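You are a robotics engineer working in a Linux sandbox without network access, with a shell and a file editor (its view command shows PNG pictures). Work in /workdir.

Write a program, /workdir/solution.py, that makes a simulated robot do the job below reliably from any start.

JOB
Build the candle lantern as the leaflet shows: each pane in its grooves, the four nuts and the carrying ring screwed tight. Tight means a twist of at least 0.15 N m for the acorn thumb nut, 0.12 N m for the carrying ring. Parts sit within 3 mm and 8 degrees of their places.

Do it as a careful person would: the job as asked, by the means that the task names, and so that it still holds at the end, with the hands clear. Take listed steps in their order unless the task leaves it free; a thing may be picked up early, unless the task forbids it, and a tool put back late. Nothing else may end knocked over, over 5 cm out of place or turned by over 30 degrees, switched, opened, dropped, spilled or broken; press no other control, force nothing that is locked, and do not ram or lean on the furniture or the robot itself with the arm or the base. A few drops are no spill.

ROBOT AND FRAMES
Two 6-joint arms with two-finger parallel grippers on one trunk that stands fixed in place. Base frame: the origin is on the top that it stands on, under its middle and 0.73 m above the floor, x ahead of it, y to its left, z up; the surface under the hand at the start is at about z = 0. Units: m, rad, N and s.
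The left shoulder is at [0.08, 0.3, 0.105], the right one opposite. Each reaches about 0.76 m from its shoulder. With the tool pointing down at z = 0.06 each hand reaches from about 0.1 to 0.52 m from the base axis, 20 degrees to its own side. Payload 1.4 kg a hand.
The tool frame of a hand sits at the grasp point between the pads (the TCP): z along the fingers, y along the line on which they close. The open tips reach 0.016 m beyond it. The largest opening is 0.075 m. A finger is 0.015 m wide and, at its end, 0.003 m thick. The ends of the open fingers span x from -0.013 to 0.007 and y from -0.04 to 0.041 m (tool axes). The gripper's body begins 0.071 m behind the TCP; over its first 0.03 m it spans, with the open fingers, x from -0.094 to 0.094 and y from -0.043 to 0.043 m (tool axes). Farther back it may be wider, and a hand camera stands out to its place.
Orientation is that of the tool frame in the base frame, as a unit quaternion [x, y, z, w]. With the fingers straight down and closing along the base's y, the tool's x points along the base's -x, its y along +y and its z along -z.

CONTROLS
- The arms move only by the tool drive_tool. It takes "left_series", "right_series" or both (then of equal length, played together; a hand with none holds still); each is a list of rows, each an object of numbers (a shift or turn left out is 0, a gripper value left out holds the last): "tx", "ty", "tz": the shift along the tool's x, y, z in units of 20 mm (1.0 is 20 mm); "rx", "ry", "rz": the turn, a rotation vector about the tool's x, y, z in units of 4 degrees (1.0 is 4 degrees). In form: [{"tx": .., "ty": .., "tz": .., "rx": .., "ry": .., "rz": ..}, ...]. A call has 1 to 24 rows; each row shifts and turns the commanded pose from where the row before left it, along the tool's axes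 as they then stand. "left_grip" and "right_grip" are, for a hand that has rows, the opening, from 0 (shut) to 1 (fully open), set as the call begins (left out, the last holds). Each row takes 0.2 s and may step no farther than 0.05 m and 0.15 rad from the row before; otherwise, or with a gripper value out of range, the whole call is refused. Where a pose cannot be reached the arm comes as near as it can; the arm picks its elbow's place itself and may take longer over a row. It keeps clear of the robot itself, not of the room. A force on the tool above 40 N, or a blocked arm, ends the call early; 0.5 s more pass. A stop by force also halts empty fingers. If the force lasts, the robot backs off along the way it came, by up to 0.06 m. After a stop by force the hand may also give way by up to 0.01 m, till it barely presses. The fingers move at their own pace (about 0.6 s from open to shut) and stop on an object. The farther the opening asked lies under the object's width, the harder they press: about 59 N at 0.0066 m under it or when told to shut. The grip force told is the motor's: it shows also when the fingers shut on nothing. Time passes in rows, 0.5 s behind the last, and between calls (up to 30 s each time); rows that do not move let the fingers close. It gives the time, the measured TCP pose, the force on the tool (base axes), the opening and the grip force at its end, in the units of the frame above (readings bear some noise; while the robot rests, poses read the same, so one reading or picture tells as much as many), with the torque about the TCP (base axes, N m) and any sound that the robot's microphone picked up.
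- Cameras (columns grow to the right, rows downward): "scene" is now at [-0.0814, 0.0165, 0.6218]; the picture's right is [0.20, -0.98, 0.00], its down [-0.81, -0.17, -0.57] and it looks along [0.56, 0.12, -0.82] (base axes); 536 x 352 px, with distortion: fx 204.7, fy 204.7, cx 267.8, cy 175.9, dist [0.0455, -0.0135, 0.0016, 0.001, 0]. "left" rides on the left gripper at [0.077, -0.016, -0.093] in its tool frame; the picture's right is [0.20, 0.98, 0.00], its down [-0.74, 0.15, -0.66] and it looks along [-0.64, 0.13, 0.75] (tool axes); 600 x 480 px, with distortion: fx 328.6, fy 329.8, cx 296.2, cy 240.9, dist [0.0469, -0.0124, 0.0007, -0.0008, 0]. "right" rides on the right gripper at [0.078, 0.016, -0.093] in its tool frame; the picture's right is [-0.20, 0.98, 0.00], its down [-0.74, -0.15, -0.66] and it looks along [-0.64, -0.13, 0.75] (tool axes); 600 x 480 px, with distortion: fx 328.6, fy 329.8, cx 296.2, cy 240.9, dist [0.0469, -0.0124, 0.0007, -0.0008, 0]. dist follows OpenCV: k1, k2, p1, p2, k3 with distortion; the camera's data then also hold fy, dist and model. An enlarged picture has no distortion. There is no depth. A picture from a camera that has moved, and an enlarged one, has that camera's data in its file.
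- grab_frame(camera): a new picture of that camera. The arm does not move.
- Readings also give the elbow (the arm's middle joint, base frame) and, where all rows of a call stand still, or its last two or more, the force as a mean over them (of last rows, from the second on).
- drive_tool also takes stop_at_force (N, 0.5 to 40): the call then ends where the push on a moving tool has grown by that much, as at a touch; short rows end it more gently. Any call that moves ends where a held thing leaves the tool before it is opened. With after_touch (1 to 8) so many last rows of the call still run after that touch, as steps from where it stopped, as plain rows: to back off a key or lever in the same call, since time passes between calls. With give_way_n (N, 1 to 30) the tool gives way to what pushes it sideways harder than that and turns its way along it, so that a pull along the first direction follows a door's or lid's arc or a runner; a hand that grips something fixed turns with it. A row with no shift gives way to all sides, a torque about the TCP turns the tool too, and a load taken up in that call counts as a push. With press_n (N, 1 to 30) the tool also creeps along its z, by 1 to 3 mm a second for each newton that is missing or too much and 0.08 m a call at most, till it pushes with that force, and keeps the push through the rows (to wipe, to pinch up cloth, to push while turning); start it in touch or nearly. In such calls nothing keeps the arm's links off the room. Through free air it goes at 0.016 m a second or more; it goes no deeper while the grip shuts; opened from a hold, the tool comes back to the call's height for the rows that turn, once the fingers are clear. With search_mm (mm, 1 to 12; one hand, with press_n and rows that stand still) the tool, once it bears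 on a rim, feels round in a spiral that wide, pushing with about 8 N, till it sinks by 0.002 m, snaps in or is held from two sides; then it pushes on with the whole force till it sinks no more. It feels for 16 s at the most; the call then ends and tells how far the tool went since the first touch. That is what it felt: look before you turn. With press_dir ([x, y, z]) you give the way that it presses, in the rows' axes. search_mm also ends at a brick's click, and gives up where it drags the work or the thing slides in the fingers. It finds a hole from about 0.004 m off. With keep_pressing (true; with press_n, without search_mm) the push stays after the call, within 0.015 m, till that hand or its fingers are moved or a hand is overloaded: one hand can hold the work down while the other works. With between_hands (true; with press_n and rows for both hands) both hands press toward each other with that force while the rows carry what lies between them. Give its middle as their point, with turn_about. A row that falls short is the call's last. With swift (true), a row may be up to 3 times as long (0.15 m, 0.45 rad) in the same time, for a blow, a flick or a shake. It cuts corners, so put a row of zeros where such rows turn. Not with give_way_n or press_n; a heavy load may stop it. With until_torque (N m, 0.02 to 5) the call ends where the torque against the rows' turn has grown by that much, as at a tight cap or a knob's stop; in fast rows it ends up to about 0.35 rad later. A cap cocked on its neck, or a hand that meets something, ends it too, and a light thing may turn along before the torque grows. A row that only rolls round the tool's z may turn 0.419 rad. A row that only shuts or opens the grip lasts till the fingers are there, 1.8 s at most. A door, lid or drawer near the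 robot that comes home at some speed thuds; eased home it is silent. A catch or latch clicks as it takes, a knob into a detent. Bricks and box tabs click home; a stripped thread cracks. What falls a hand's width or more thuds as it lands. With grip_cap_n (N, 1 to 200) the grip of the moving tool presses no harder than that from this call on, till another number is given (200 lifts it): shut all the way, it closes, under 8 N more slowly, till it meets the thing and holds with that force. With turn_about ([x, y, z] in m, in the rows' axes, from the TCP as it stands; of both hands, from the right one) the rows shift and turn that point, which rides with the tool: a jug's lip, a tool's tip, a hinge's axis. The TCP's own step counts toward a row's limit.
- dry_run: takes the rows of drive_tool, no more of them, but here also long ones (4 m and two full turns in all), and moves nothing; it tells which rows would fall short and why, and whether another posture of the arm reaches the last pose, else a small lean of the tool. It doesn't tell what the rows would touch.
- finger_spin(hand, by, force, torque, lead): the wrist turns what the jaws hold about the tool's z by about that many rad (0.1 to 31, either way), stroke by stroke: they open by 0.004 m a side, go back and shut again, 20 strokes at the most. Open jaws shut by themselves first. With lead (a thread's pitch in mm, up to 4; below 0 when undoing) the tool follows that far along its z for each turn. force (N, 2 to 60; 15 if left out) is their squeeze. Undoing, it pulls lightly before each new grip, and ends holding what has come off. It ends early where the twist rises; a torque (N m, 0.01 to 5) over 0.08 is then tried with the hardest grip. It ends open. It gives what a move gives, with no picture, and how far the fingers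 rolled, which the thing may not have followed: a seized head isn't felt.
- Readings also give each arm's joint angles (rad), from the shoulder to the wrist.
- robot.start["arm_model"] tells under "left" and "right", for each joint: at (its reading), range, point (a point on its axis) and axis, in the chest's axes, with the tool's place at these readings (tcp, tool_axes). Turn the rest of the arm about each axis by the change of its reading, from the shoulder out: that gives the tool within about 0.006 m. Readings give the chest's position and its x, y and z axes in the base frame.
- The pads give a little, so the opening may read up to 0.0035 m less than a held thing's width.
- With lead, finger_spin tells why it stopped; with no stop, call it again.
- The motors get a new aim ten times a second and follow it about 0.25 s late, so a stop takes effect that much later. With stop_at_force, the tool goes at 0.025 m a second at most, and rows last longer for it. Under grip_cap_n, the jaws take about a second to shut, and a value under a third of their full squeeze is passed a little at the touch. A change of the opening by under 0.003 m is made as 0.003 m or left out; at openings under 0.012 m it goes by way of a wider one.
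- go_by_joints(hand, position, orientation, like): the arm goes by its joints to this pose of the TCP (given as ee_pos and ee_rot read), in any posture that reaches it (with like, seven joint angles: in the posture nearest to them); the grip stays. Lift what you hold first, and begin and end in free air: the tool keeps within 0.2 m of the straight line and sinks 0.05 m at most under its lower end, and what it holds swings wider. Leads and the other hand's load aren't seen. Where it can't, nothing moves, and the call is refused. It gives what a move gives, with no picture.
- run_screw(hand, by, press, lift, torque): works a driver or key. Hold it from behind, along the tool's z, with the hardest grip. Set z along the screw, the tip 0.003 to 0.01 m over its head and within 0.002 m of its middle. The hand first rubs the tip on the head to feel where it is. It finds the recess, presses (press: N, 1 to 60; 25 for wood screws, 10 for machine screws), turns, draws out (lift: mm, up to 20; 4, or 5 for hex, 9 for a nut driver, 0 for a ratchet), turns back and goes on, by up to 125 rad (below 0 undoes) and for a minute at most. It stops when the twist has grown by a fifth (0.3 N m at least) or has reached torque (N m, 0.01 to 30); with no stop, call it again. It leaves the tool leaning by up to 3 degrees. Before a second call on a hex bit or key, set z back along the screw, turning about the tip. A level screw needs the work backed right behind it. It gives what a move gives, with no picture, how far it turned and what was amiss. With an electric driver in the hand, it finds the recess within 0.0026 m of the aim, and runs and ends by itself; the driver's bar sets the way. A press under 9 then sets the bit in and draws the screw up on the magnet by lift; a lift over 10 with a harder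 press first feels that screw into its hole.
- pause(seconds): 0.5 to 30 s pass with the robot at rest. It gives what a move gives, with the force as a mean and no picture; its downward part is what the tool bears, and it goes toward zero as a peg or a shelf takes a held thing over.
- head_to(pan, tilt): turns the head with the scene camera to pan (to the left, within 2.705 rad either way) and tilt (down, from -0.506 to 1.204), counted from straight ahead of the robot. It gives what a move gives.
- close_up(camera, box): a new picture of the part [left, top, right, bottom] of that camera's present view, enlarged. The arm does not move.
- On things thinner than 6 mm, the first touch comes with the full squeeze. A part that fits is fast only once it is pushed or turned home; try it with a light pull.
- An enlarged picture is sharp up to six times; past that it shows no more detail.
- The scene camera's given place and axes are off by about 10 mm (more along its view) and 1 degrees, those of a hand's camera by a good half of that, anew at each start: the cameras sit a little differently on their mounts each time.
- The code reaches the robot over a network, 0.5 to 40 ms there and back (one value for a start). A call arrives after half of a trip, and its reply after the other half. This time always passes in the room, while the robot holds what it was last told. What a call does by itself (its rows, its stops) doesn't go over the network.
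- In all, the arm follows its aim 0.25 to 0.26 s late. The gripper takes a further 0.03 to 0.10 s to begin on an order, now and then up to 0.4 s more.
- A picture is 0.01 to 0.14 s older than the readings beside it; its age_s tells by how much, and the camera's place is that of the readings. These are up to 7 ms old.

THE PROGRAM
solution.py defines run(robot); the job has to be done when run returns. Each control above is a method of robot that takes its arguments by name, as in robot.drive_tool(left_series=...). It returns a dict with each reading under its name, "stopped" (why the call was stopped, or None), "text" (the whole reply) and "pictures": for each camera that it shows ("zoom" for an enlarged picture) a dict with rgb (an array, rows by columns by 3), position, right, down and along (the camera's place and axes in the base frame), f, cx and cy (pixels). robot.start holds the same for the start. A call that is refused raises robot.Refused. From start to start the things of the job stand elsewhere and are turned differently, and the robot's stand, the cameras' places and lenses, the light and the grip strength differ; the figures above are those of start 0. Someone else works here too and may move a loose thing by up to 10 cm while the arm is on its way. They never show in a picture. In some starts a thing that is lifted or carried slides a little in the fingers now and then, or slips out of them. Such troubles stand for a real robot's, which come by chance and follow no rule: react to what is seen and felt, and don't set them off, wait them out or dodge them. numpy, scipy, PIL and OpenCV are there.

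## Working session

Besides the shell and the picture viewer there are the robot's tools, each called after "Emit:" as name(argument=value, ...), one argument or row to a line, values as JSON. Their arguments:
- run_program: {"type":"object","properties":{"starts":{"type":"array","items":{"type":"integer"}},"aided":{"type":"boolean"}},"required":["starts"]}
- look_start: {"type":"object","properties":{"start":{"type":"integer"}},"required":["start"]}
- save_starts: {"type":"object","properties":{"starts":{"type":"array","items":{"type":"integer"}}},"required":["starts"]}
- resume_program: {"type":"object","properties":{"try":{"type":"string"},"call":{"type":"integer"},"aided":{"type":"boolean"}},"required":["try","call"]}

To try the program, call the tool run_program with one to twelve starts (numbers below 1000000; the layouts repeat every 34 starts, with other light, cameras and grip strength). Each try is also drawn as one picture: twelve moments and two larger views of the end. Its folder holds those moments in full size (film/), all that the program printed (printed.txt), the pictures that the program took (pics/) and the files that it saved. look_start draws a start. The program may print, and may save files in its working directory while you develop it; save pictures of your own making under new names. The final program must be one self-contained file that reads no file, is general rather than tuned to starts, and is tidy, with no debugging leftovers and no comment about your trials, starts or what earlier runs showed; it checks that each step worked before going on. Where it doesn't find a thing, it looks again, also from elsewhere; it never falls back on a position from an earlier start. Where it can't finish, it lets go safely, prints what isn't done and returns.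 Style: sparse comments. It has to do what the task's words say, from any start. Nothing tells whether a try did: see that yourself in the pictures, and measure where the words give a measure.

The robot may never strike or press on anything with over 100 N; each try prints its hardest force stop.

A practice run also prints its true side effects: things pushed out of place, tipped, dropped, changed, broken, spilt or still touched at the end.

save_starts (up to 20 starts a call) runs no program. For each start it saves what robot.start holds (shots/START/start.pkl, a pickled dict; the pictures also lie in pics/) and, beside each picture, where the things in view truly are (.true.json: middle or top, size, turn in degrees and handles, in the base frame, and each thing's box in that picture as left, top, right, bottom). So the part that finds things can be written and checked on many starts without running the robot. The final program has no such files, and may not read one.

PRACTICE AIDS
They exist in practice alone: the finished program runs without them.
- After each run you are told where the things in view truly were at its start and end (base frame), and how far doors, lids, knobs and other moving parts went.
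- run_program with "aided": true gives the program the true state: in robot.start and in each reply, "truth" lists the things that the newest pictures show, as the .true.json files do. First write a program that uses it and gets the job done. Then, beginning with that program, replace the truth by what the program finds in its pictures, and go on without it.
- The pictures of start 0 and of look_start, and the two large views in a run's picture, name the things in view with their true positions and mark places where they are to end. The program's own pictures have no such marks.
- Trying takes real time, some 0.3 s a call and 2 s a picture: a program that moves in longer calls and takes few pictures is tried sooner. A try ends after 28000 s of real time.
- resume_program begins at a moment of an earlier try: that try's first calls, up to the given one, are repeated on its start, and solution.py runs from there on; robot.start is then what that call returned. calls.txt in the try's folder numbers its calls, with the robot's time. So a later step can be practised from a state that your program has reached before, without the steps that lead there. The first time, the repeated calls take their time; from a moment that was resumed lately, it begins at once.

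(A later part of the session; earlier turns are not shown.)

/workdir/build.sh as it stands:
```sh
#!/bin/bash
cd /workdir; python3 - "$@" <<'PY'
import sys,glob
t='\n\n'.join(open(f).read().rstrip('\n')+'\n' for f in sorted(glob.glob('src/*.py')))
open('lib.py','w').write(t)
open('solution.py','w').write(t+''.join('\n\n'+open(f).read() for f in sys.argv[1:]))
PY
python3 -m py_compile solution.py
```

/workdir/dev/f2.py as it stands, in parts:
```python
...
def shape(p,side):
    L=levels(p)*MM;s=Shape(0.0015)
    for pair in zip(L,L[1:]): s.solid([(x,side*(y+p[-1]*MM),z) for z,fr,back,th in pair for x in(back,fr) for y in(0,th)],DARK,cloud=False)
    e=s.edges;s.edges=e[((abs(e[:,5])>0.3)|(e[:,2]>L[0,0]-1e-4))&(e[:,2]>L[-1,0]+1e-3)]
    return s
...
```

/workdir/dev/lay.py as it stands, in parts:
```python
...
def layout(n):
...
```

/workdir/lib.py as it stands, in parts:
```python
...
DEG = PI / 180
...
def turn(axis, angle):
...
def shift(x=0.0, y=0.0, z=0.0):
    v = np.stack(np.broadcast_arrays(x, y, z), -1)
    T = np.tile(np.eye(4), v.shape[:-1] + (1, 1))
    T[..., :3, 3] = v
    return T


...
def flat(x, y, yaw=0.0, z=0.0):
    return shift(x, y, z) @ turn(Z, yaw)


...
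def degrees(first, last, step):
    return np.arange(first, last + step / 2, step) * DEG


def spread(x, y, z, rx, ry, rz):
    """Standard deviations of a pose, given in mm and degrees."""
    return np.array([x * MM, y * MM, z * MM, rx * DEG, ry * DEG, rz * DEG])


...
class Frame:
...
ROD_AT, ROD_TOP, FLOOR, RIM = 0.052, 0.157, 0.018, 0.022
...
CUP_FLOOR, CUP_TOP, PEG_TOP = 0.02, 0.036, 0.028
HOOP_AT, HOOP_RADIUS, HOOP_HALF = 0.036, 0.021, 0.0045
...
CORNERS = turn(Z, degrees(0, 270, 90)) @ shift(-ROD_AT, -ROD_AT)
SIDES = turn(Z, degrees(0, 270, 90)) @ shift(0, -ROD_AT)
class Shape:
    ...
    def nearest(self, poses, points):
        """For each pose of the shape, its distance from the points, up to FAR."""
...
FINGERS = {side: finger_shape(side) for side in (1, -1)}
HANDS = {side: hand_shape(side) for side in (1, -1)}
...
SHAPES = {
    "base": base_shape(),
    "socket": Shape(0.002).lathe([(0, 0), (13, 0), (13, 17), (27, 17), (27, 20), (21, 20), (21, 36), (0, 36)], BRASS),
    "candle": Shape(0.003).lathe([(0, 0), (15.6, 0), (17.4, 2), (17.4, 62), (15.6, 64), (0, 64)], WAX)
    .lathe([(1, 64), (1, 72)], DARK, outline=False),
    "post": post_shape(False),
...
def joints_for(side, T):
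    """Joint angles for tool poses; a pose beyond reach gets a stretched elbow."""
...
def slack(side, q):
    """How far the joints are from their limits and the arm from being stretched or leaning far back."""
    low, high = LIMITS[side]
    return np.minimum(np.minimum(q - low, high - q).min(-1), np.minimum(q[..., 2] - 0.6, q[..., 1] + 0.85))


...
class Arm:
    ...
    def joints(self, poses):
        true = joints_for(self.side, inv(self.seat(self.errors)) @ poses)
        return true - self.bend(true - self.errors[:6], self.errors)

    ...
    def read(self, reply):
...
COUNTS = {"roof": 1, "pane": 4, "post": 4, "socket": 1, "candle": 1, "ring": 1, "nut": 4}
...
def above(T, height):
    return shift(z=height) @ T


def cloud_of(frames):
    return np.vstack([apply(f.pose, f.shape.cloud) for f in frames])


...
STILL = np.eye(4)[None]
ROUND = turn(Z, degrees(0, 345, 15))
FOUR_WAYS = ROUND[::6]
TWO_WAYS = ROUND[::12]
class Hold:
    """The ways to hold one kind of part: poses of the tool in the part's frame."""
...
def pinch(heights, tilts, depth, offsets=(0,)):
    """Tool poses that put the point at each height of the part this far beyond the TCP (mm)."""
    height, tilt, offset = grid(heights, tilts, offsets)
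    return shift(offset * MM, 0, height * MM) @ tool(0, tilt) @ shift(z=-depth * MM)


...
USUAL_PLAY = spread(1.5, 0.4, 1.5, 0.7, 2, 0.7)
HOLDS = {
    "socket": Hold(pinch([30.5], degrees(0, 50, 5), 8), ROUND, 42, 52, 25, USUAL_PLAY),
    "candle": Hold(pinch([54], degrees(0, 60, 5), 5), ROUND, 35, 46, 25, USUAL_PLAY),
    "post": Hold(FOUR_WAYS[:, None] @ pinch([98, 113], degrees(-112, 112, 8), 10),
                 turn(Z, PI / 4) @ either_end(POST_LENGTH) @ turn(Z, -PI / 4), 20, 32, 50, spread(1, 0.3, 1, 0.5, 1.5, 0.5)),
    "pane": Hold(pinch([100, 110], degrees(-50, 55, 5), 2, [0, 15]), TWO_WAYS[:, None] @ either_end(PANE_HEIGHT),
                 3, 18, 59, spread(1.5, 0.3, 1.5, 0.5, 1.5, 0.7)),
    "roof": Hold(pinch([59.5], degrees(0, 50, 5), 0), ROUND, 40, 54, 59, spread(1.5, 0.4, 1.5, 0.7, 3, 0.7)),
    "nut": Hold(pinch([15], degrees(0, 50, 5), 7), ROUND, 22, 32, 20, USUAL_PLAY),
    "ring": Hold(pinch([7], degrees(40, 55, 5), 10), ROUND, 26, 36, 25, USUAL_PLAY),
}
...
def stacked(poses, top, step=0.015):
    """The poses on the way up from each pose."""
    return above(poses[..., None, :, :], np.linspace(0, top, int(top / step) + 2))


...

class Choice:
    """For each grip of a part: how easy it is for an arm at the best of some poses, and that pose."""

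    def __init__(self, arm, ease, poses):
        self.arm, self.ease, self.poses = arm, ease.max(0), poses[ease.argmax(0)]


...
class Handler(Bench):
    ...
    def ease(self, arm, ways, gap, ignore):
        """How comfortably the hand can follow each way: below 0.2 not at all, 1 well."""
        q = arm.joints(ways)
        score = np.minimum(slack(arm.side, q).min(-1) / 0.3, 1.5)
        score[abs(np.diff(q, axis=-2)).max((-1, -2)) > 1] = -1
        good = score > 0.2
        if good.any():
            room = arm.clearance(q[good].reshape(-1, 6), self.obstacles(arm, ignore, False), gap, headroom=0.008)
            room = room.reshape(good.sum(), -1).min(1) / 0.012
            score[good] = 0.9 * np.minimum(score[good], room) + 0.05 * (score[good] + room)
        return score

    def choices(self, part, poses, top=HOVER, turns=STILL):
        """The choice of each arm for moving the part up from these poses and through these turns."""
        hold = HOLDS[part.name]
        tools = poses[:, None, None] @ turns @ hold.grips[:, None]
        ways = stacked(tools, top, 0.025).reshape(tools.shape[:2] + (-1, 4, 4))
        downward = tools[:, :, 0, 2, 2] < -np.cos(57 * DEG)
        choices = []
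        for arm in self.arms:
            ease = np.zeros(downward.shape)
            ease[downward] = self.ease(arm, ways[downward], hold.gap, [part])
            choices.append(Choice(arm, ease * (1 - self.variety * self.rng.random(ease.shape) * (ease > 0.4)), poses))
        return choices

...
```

View /tmp/a.png

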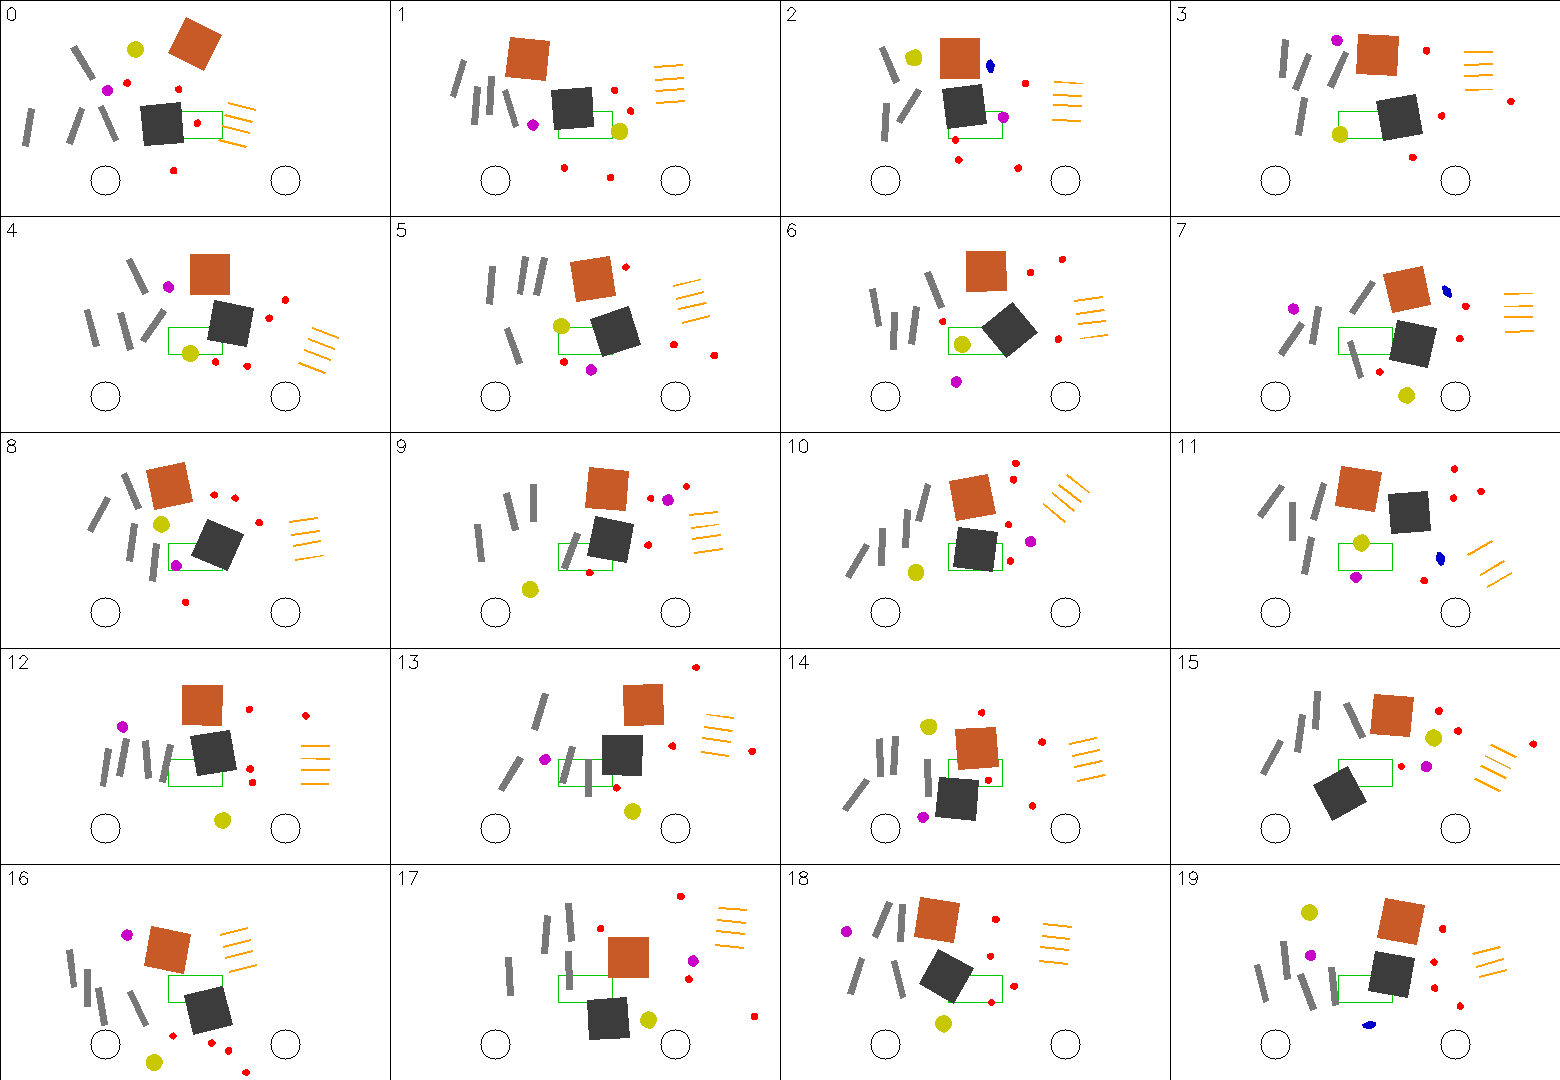

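```bash
cd /workdir && python3 - <<'E'
import re
def sub(f,a,b):
    s=open(f).read(); assert s.count(a)==1,(f,a,s.count(a)); open(f,'w').write(s.replace(a,b))
h='src/70_handle.py'
sub(h,'''"roof": Hold(pinch([59.5], degrees(0, 50, 5), 0), ROUND, 40, 54, 59, spread(1.5, 0.4, 1.5, 0.7, 3, 0.7)),''',
 '''"roof": Hold(ROUND[:6, None] @ pinch([59.5], degrees(0, 50, 5), 0), FOUR_WAYS, 40, 54, 59, spread(1.5, 0.4, 1.5, 0.7, 3, 0.7)),''')
sub(h,'''"ring": Hold(pinch([7], degrees(40, 55, 5), 10), ROUND, 26, 36, 25, USUAL_PLAY),''',
 '''"ring": Hold(shift(z=HOOP_AT) @ pinch([0], degrees(0, 55, 5), 3) @ shift(0.004), TWO_WAYS, 9, 24, 30, USUAL_PLAY),''')
sub(h,'''class Choice:''','''def tool_ways(name, poses, top, turns):
    """For each pose of a part and each grip, the tool's poses on the way up and through the turns."""
    tools = poses[:, None, None] @ turns @ HOLDS[name].grips[:, None]
    return stacked(tools, top, 0.025).reshape(tools.shape[:2] + (-1, 4, 4))


def downward(ways):
    return ways[..., 0, 2, 2] < -np.cos(57 * DEG)


def comfort(side, q):
    """How comfortably the joints follow each way: below 0.2 not at all, 1 well."""
    score = np.minimum(slack(side, q).min(-1) / 0.3, 1.5)
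    return np.where(abs(np.diff(q, axis=-2)).max((-1, -2)) > 1, -1, score)


class Choice:''')
sub(h,'''        """How comfortably the hand can follow each way: below 0.2 not at all, 1 well."""
        q = arm.joints(ways)
        score = np.minimum(slack(arm.side, q).min(-1) / 0.3, 1.5)
        score[abs(np.diff(q, axis=-2)).max((-1, -2)) > 1] = -1
''','''        """The comfort of each way, lowered where room is short."""
        q = arm.joints(ways)
        score = comfort(arm.side, q)
''')
sub(h,'''        hold = HOLDS[part.name]
        tools = poses[:, None, None] @ turns @ hold.grips[:, None]
        ways = stacked(tools, top, 0.025).reshape(tools.shape[:2] + (-1, 4, 4))
        downward = tools[:, :, 0, 2, 2] < -np.cos(57 * DEG)
        choices = []
        for arm in self.arms:
            ease = np.zeros(downward.shape)
            ease[downward] = self.ease(arm, ways[downward], hold.gap, [part])
''','''        ways, choices = tool_ways(part.name, poses, top, turns), []
        for arm in self.arms:
            ease = np.zeros(ways.shape[:2])
            ease[downward(ways)] = self.ease(arm, ways[downward(ways)], HOLDS[part.name].gap, [part])
''')
E
cat > src/65_plan.py <<'E'
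E
rm src/65_plan.py
cat > src/78_site.py <<'E'
E
rm src/78_site.py
cat > dev/p7.py <<'E'
from lay import *
import lib,time,sys
lib.log=lambda *a,**k:0
EAVES=.143
FIRST=turn(Z,degrees(0,60,30)*-1)
S={"socket": (above(ROUND, FLOOR), .153, STILL),
   "candle": (above(ROUND, FLOOR + CUP_FLOOR), .133, STILL),
   "post": (above(CORNERS, FLOOR)[:,None], .153, STILL),
   "pane": (above(SIDES[:, None] @ TWO_WAYS, FLOOR), .153, STILL),
   "roof": (above(FOUR_WAYS, EAVES), .028, STILL),
   "nut": (above(CORNERS[:,None]@ROUND, .152), .019, FIRST),
   "ring": (above(ROUND, .21), .02, FIRST)}
built=[Frame('base',shape=SHAPES['base'])];tasks=[];names=[]
for name,(seats,top,turns) in S.items():
    seats=seats.reshape(COUNTS[name],-1,4,4)
    parts=[Frame(name,T,shape=SHAPES[name]) for T in seats[:,0]]
    W=tool_ways(name,seats[0],top,turns);W=W[downward(W)];T=W.reshape(-1,4,4);P=cloud_of(built+parts[1:]);gap=HOLDS[name].gap
    r=np.min([HANDS[s].nearest(T,P)-.002 for s in(1,-1)]+[FINGERS[s].nearest(shift(z=.008)@T@shift(y=s*gap/2),P) for s in(1,-1)],0).reshape(len(W),-1).min(1)/.012
    print(name,W.shape,(r>.5).sum(),r.max())
    W=W[r>.5];W=W.reshape(len(W),len(turns),-1,4,4)[:,:,[0,W.shape[1]//len(turns)//2,-1] if len(turns)==1 else [0,-1]].reshape(len(W),-1,4,4)
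    tasks+=list(FOUR_WAYS[:len(parts),None,None]@W);built+=parts;names+=[name]*len(parts)
def rate(T): return np.array([max(comfort(s,joints_for(s,T@W)).max() for s in(1,-1)) for W in tasks])
if __name__=='__main__':
  t0=time.time();xs=np.arange(.17,.36,.03);ys=np.arange(0,.16,.03)
  R=np.array([[[rate(flat(x,y,a)) for a in degrees(0,80,10)] for y in ys] for x in xs]);print((time.time()-t0)/R[...,0].size)
  c=lambda v:'.' if v<.2 else str(min(9,int(v*10)))
  for n in list(S)+['all']:
    m=R[...,[k for k,a in enumerate(names) if n in(a,'all')]].min(-1)
    print('%-8s'%n,' '.join('%-9.2f'%y for y in ys))
    for i,x in enumerate(xs):
        if n=='all' or i%2==0: print('  x %.2f'%x,' '.join(''.join(c(v) for v in m[i,j]) for j in range(len(ys))))
  for n in range(20):
    b=[t for t in layout(n) if t.name=='base'][0];r=rate(b.T);print(n,round(r.min(),2),names[r.argmin()],end='; ')
E
./build.sh && python3 dev/p7.py
```

```text
socket (264, 8, 4, 4) 0 0.29077911376953125Traceback (most recent call last):
  File "/workdir/dev/p7.py", line 20, in <module>
    W=W[r>.5];W=W.reshape(len(W),len(turns),-1,4,4)[:,:,[0,W.shape[1]//len(turns)//2,-1] if len(turns)==1 else [0,-1]].reshape(len(W),-1,4,4)
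                ~~~~~~~~~^^^^^^^^^^^^^^^^^^^^^^^^^^
ValueError: cannot reshape array of size 0 into shape (0,1,newaxis,4,4)
```

```bash
cd /workdir && sed -i 's/W=W\[r>.5\];/W=W[r>min(.5,.8*r.max())];/' dev/p7.py && python3 dev/p7.py
```

```text
socket (264, 8, 4, 4) 0 0.29077911376953125
candle (288, 7, 4, 4) 120 1.5041707356770833
post (120, 8, 4, 4) 90 1.0662078857421875
pane (176, 8, 4, 4) 78 1.8107096354166665
roof (264, 3, 4, 4) 264 1.9166666666666665
nut (264, 6, 4, 4) 221 1.0662078857421875
ring (288, 6, 4, 4) 288 1.9166666666666665
0.010242742205423021
socket   0.00      0.03      0.06      0.09      0.12      0.15     
  x 0.17 999999999 999999999 999999999 999999999 999999999 999999999
  x 0.23 999999999 999999999 999999999 999999999 999999999 999999999
  x 0.29 999999999 999999999 999999999 999999999 999999999 999999999
  x 0.35 999999999 999999999 999999999 999999999 999999999 999999999
candle   0.00      0.03      0.06      0.09      0.12      0.15     
  x 0.17 999999999 999999999 999999999 999999999 999999999 999999987
  x 0.23 999999999 999999999 999999999 999999999 999999999 999998999
  x 0.29 999999999 999999999 999999999 999999999 999999999 999999999
  x 0.35 999999999 999999999 999999999 999999999 999999999 999999999
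post     0.00      0.03      0.06      0.09      0.12      0.15     
  x 0.17 999977999 987656899 766322486 .43...... ......... .........
  x 0.23 979999997 999999884 566876655 .3565323. ..4432... ...22....
  x 0.29 967999976 756899997 586899988 565899887 444788655 2.2687533
  x 0.35 622....22 74...4786 64..58998 72.479999 4..479999 5..369999
pane     0.00      0.03      0.06      0.09      0.12      0.15     
  x 0.17 ..499994. ..399994. ...99994. ...98774. ....6543. ....2422.
  x 0.23 249999994 .29999996 ..9999997 ...999997 2..499987 3...48765
  x 0.29 999999999 889999999 759999999 962999999 68.399999 .44.29997
  x 0.35 799999999 799999999 498999999 .96899995 .69.7998. .273.47..
roof     0.00      0.03      0.06      0.09      0.12      0.15     
  x 0.17 999999999 999999999 999999999 999999999 999999999 999999999
  x 0.23 999999999 999999999 999999999 999999999 999999999 999999999
  x 0.29 999999999 999999999 999999999 999999999 999999999 999999999
  x 0.35 999999999 999999999 999999999 999999999 999999999 999999999
nut      0.00      0.03      0.06      0.09      0.12      0.15     
  x 0.17 999999999 999999999 999999999 989988999 876532368 76432....
  x 0.23 999999999 999999999 999999999 999999999 999987669 789776543
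  x 0.29 999999999 999999999 999999999 999999999 999999999 889999999
  x 0.35 999999999 999999999 999999999 999999999 999999999 999999999
ring     0.00      0.03      0.06      0.09      0.12      0.15     
  x 0.17 999999999 999999999 999999999 999999999 999999999 999999999
  x 0.23 999999999 999999999 999999999 999999999 999999999 999999999
  x 0.29 999999999 999999999 999999999 999999999 999999999 999999999
  x 0.35 999999999 999999999 999999999 999999999 999999999 999999999
all      0.00      0.03      0.06      0.09      0.12      0.15     
  x 0.17 ..497794. ..365684. ...32244. ......... ......... .........
  x 0.20 ..899998. ..797799. ..5643462 ...42.... ...2..... .........
  x 0.23 249999994 .29999884 ..6876655 ...65323. ...432... ....2....
  x 0.26 687999978 458999986 4.7999867 .22986555 ...464322 ....432..
  x 0.29 967999976 756899997 556899988 562899887 44.388655 ..2.27533
  x 0.32 957766775 77.489997 643799998 4.2799999 ..3.89997 .....897.
  x 0.35 622....22 74...4786 44..58998 .2.479995 ....7998. ...3.47..
0 0.0 post; 1 0.91 post; 2 0.79 post; 3 0.4 post; 4 0.24 post; 5 0.59 post; 6 0.74 post; 7 -0.61 post; 8 0.74 post; 9 0.7 post; 10 0.71 post; 11 -1.2 pane; 12 0.87 post; 13 0.12 pane; 14 -0.57 pane; 15 0.22 post; 16 0.11 pane; 17 -0.75 pane; 18 0.79 post; 19 0.69 pane; 
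```

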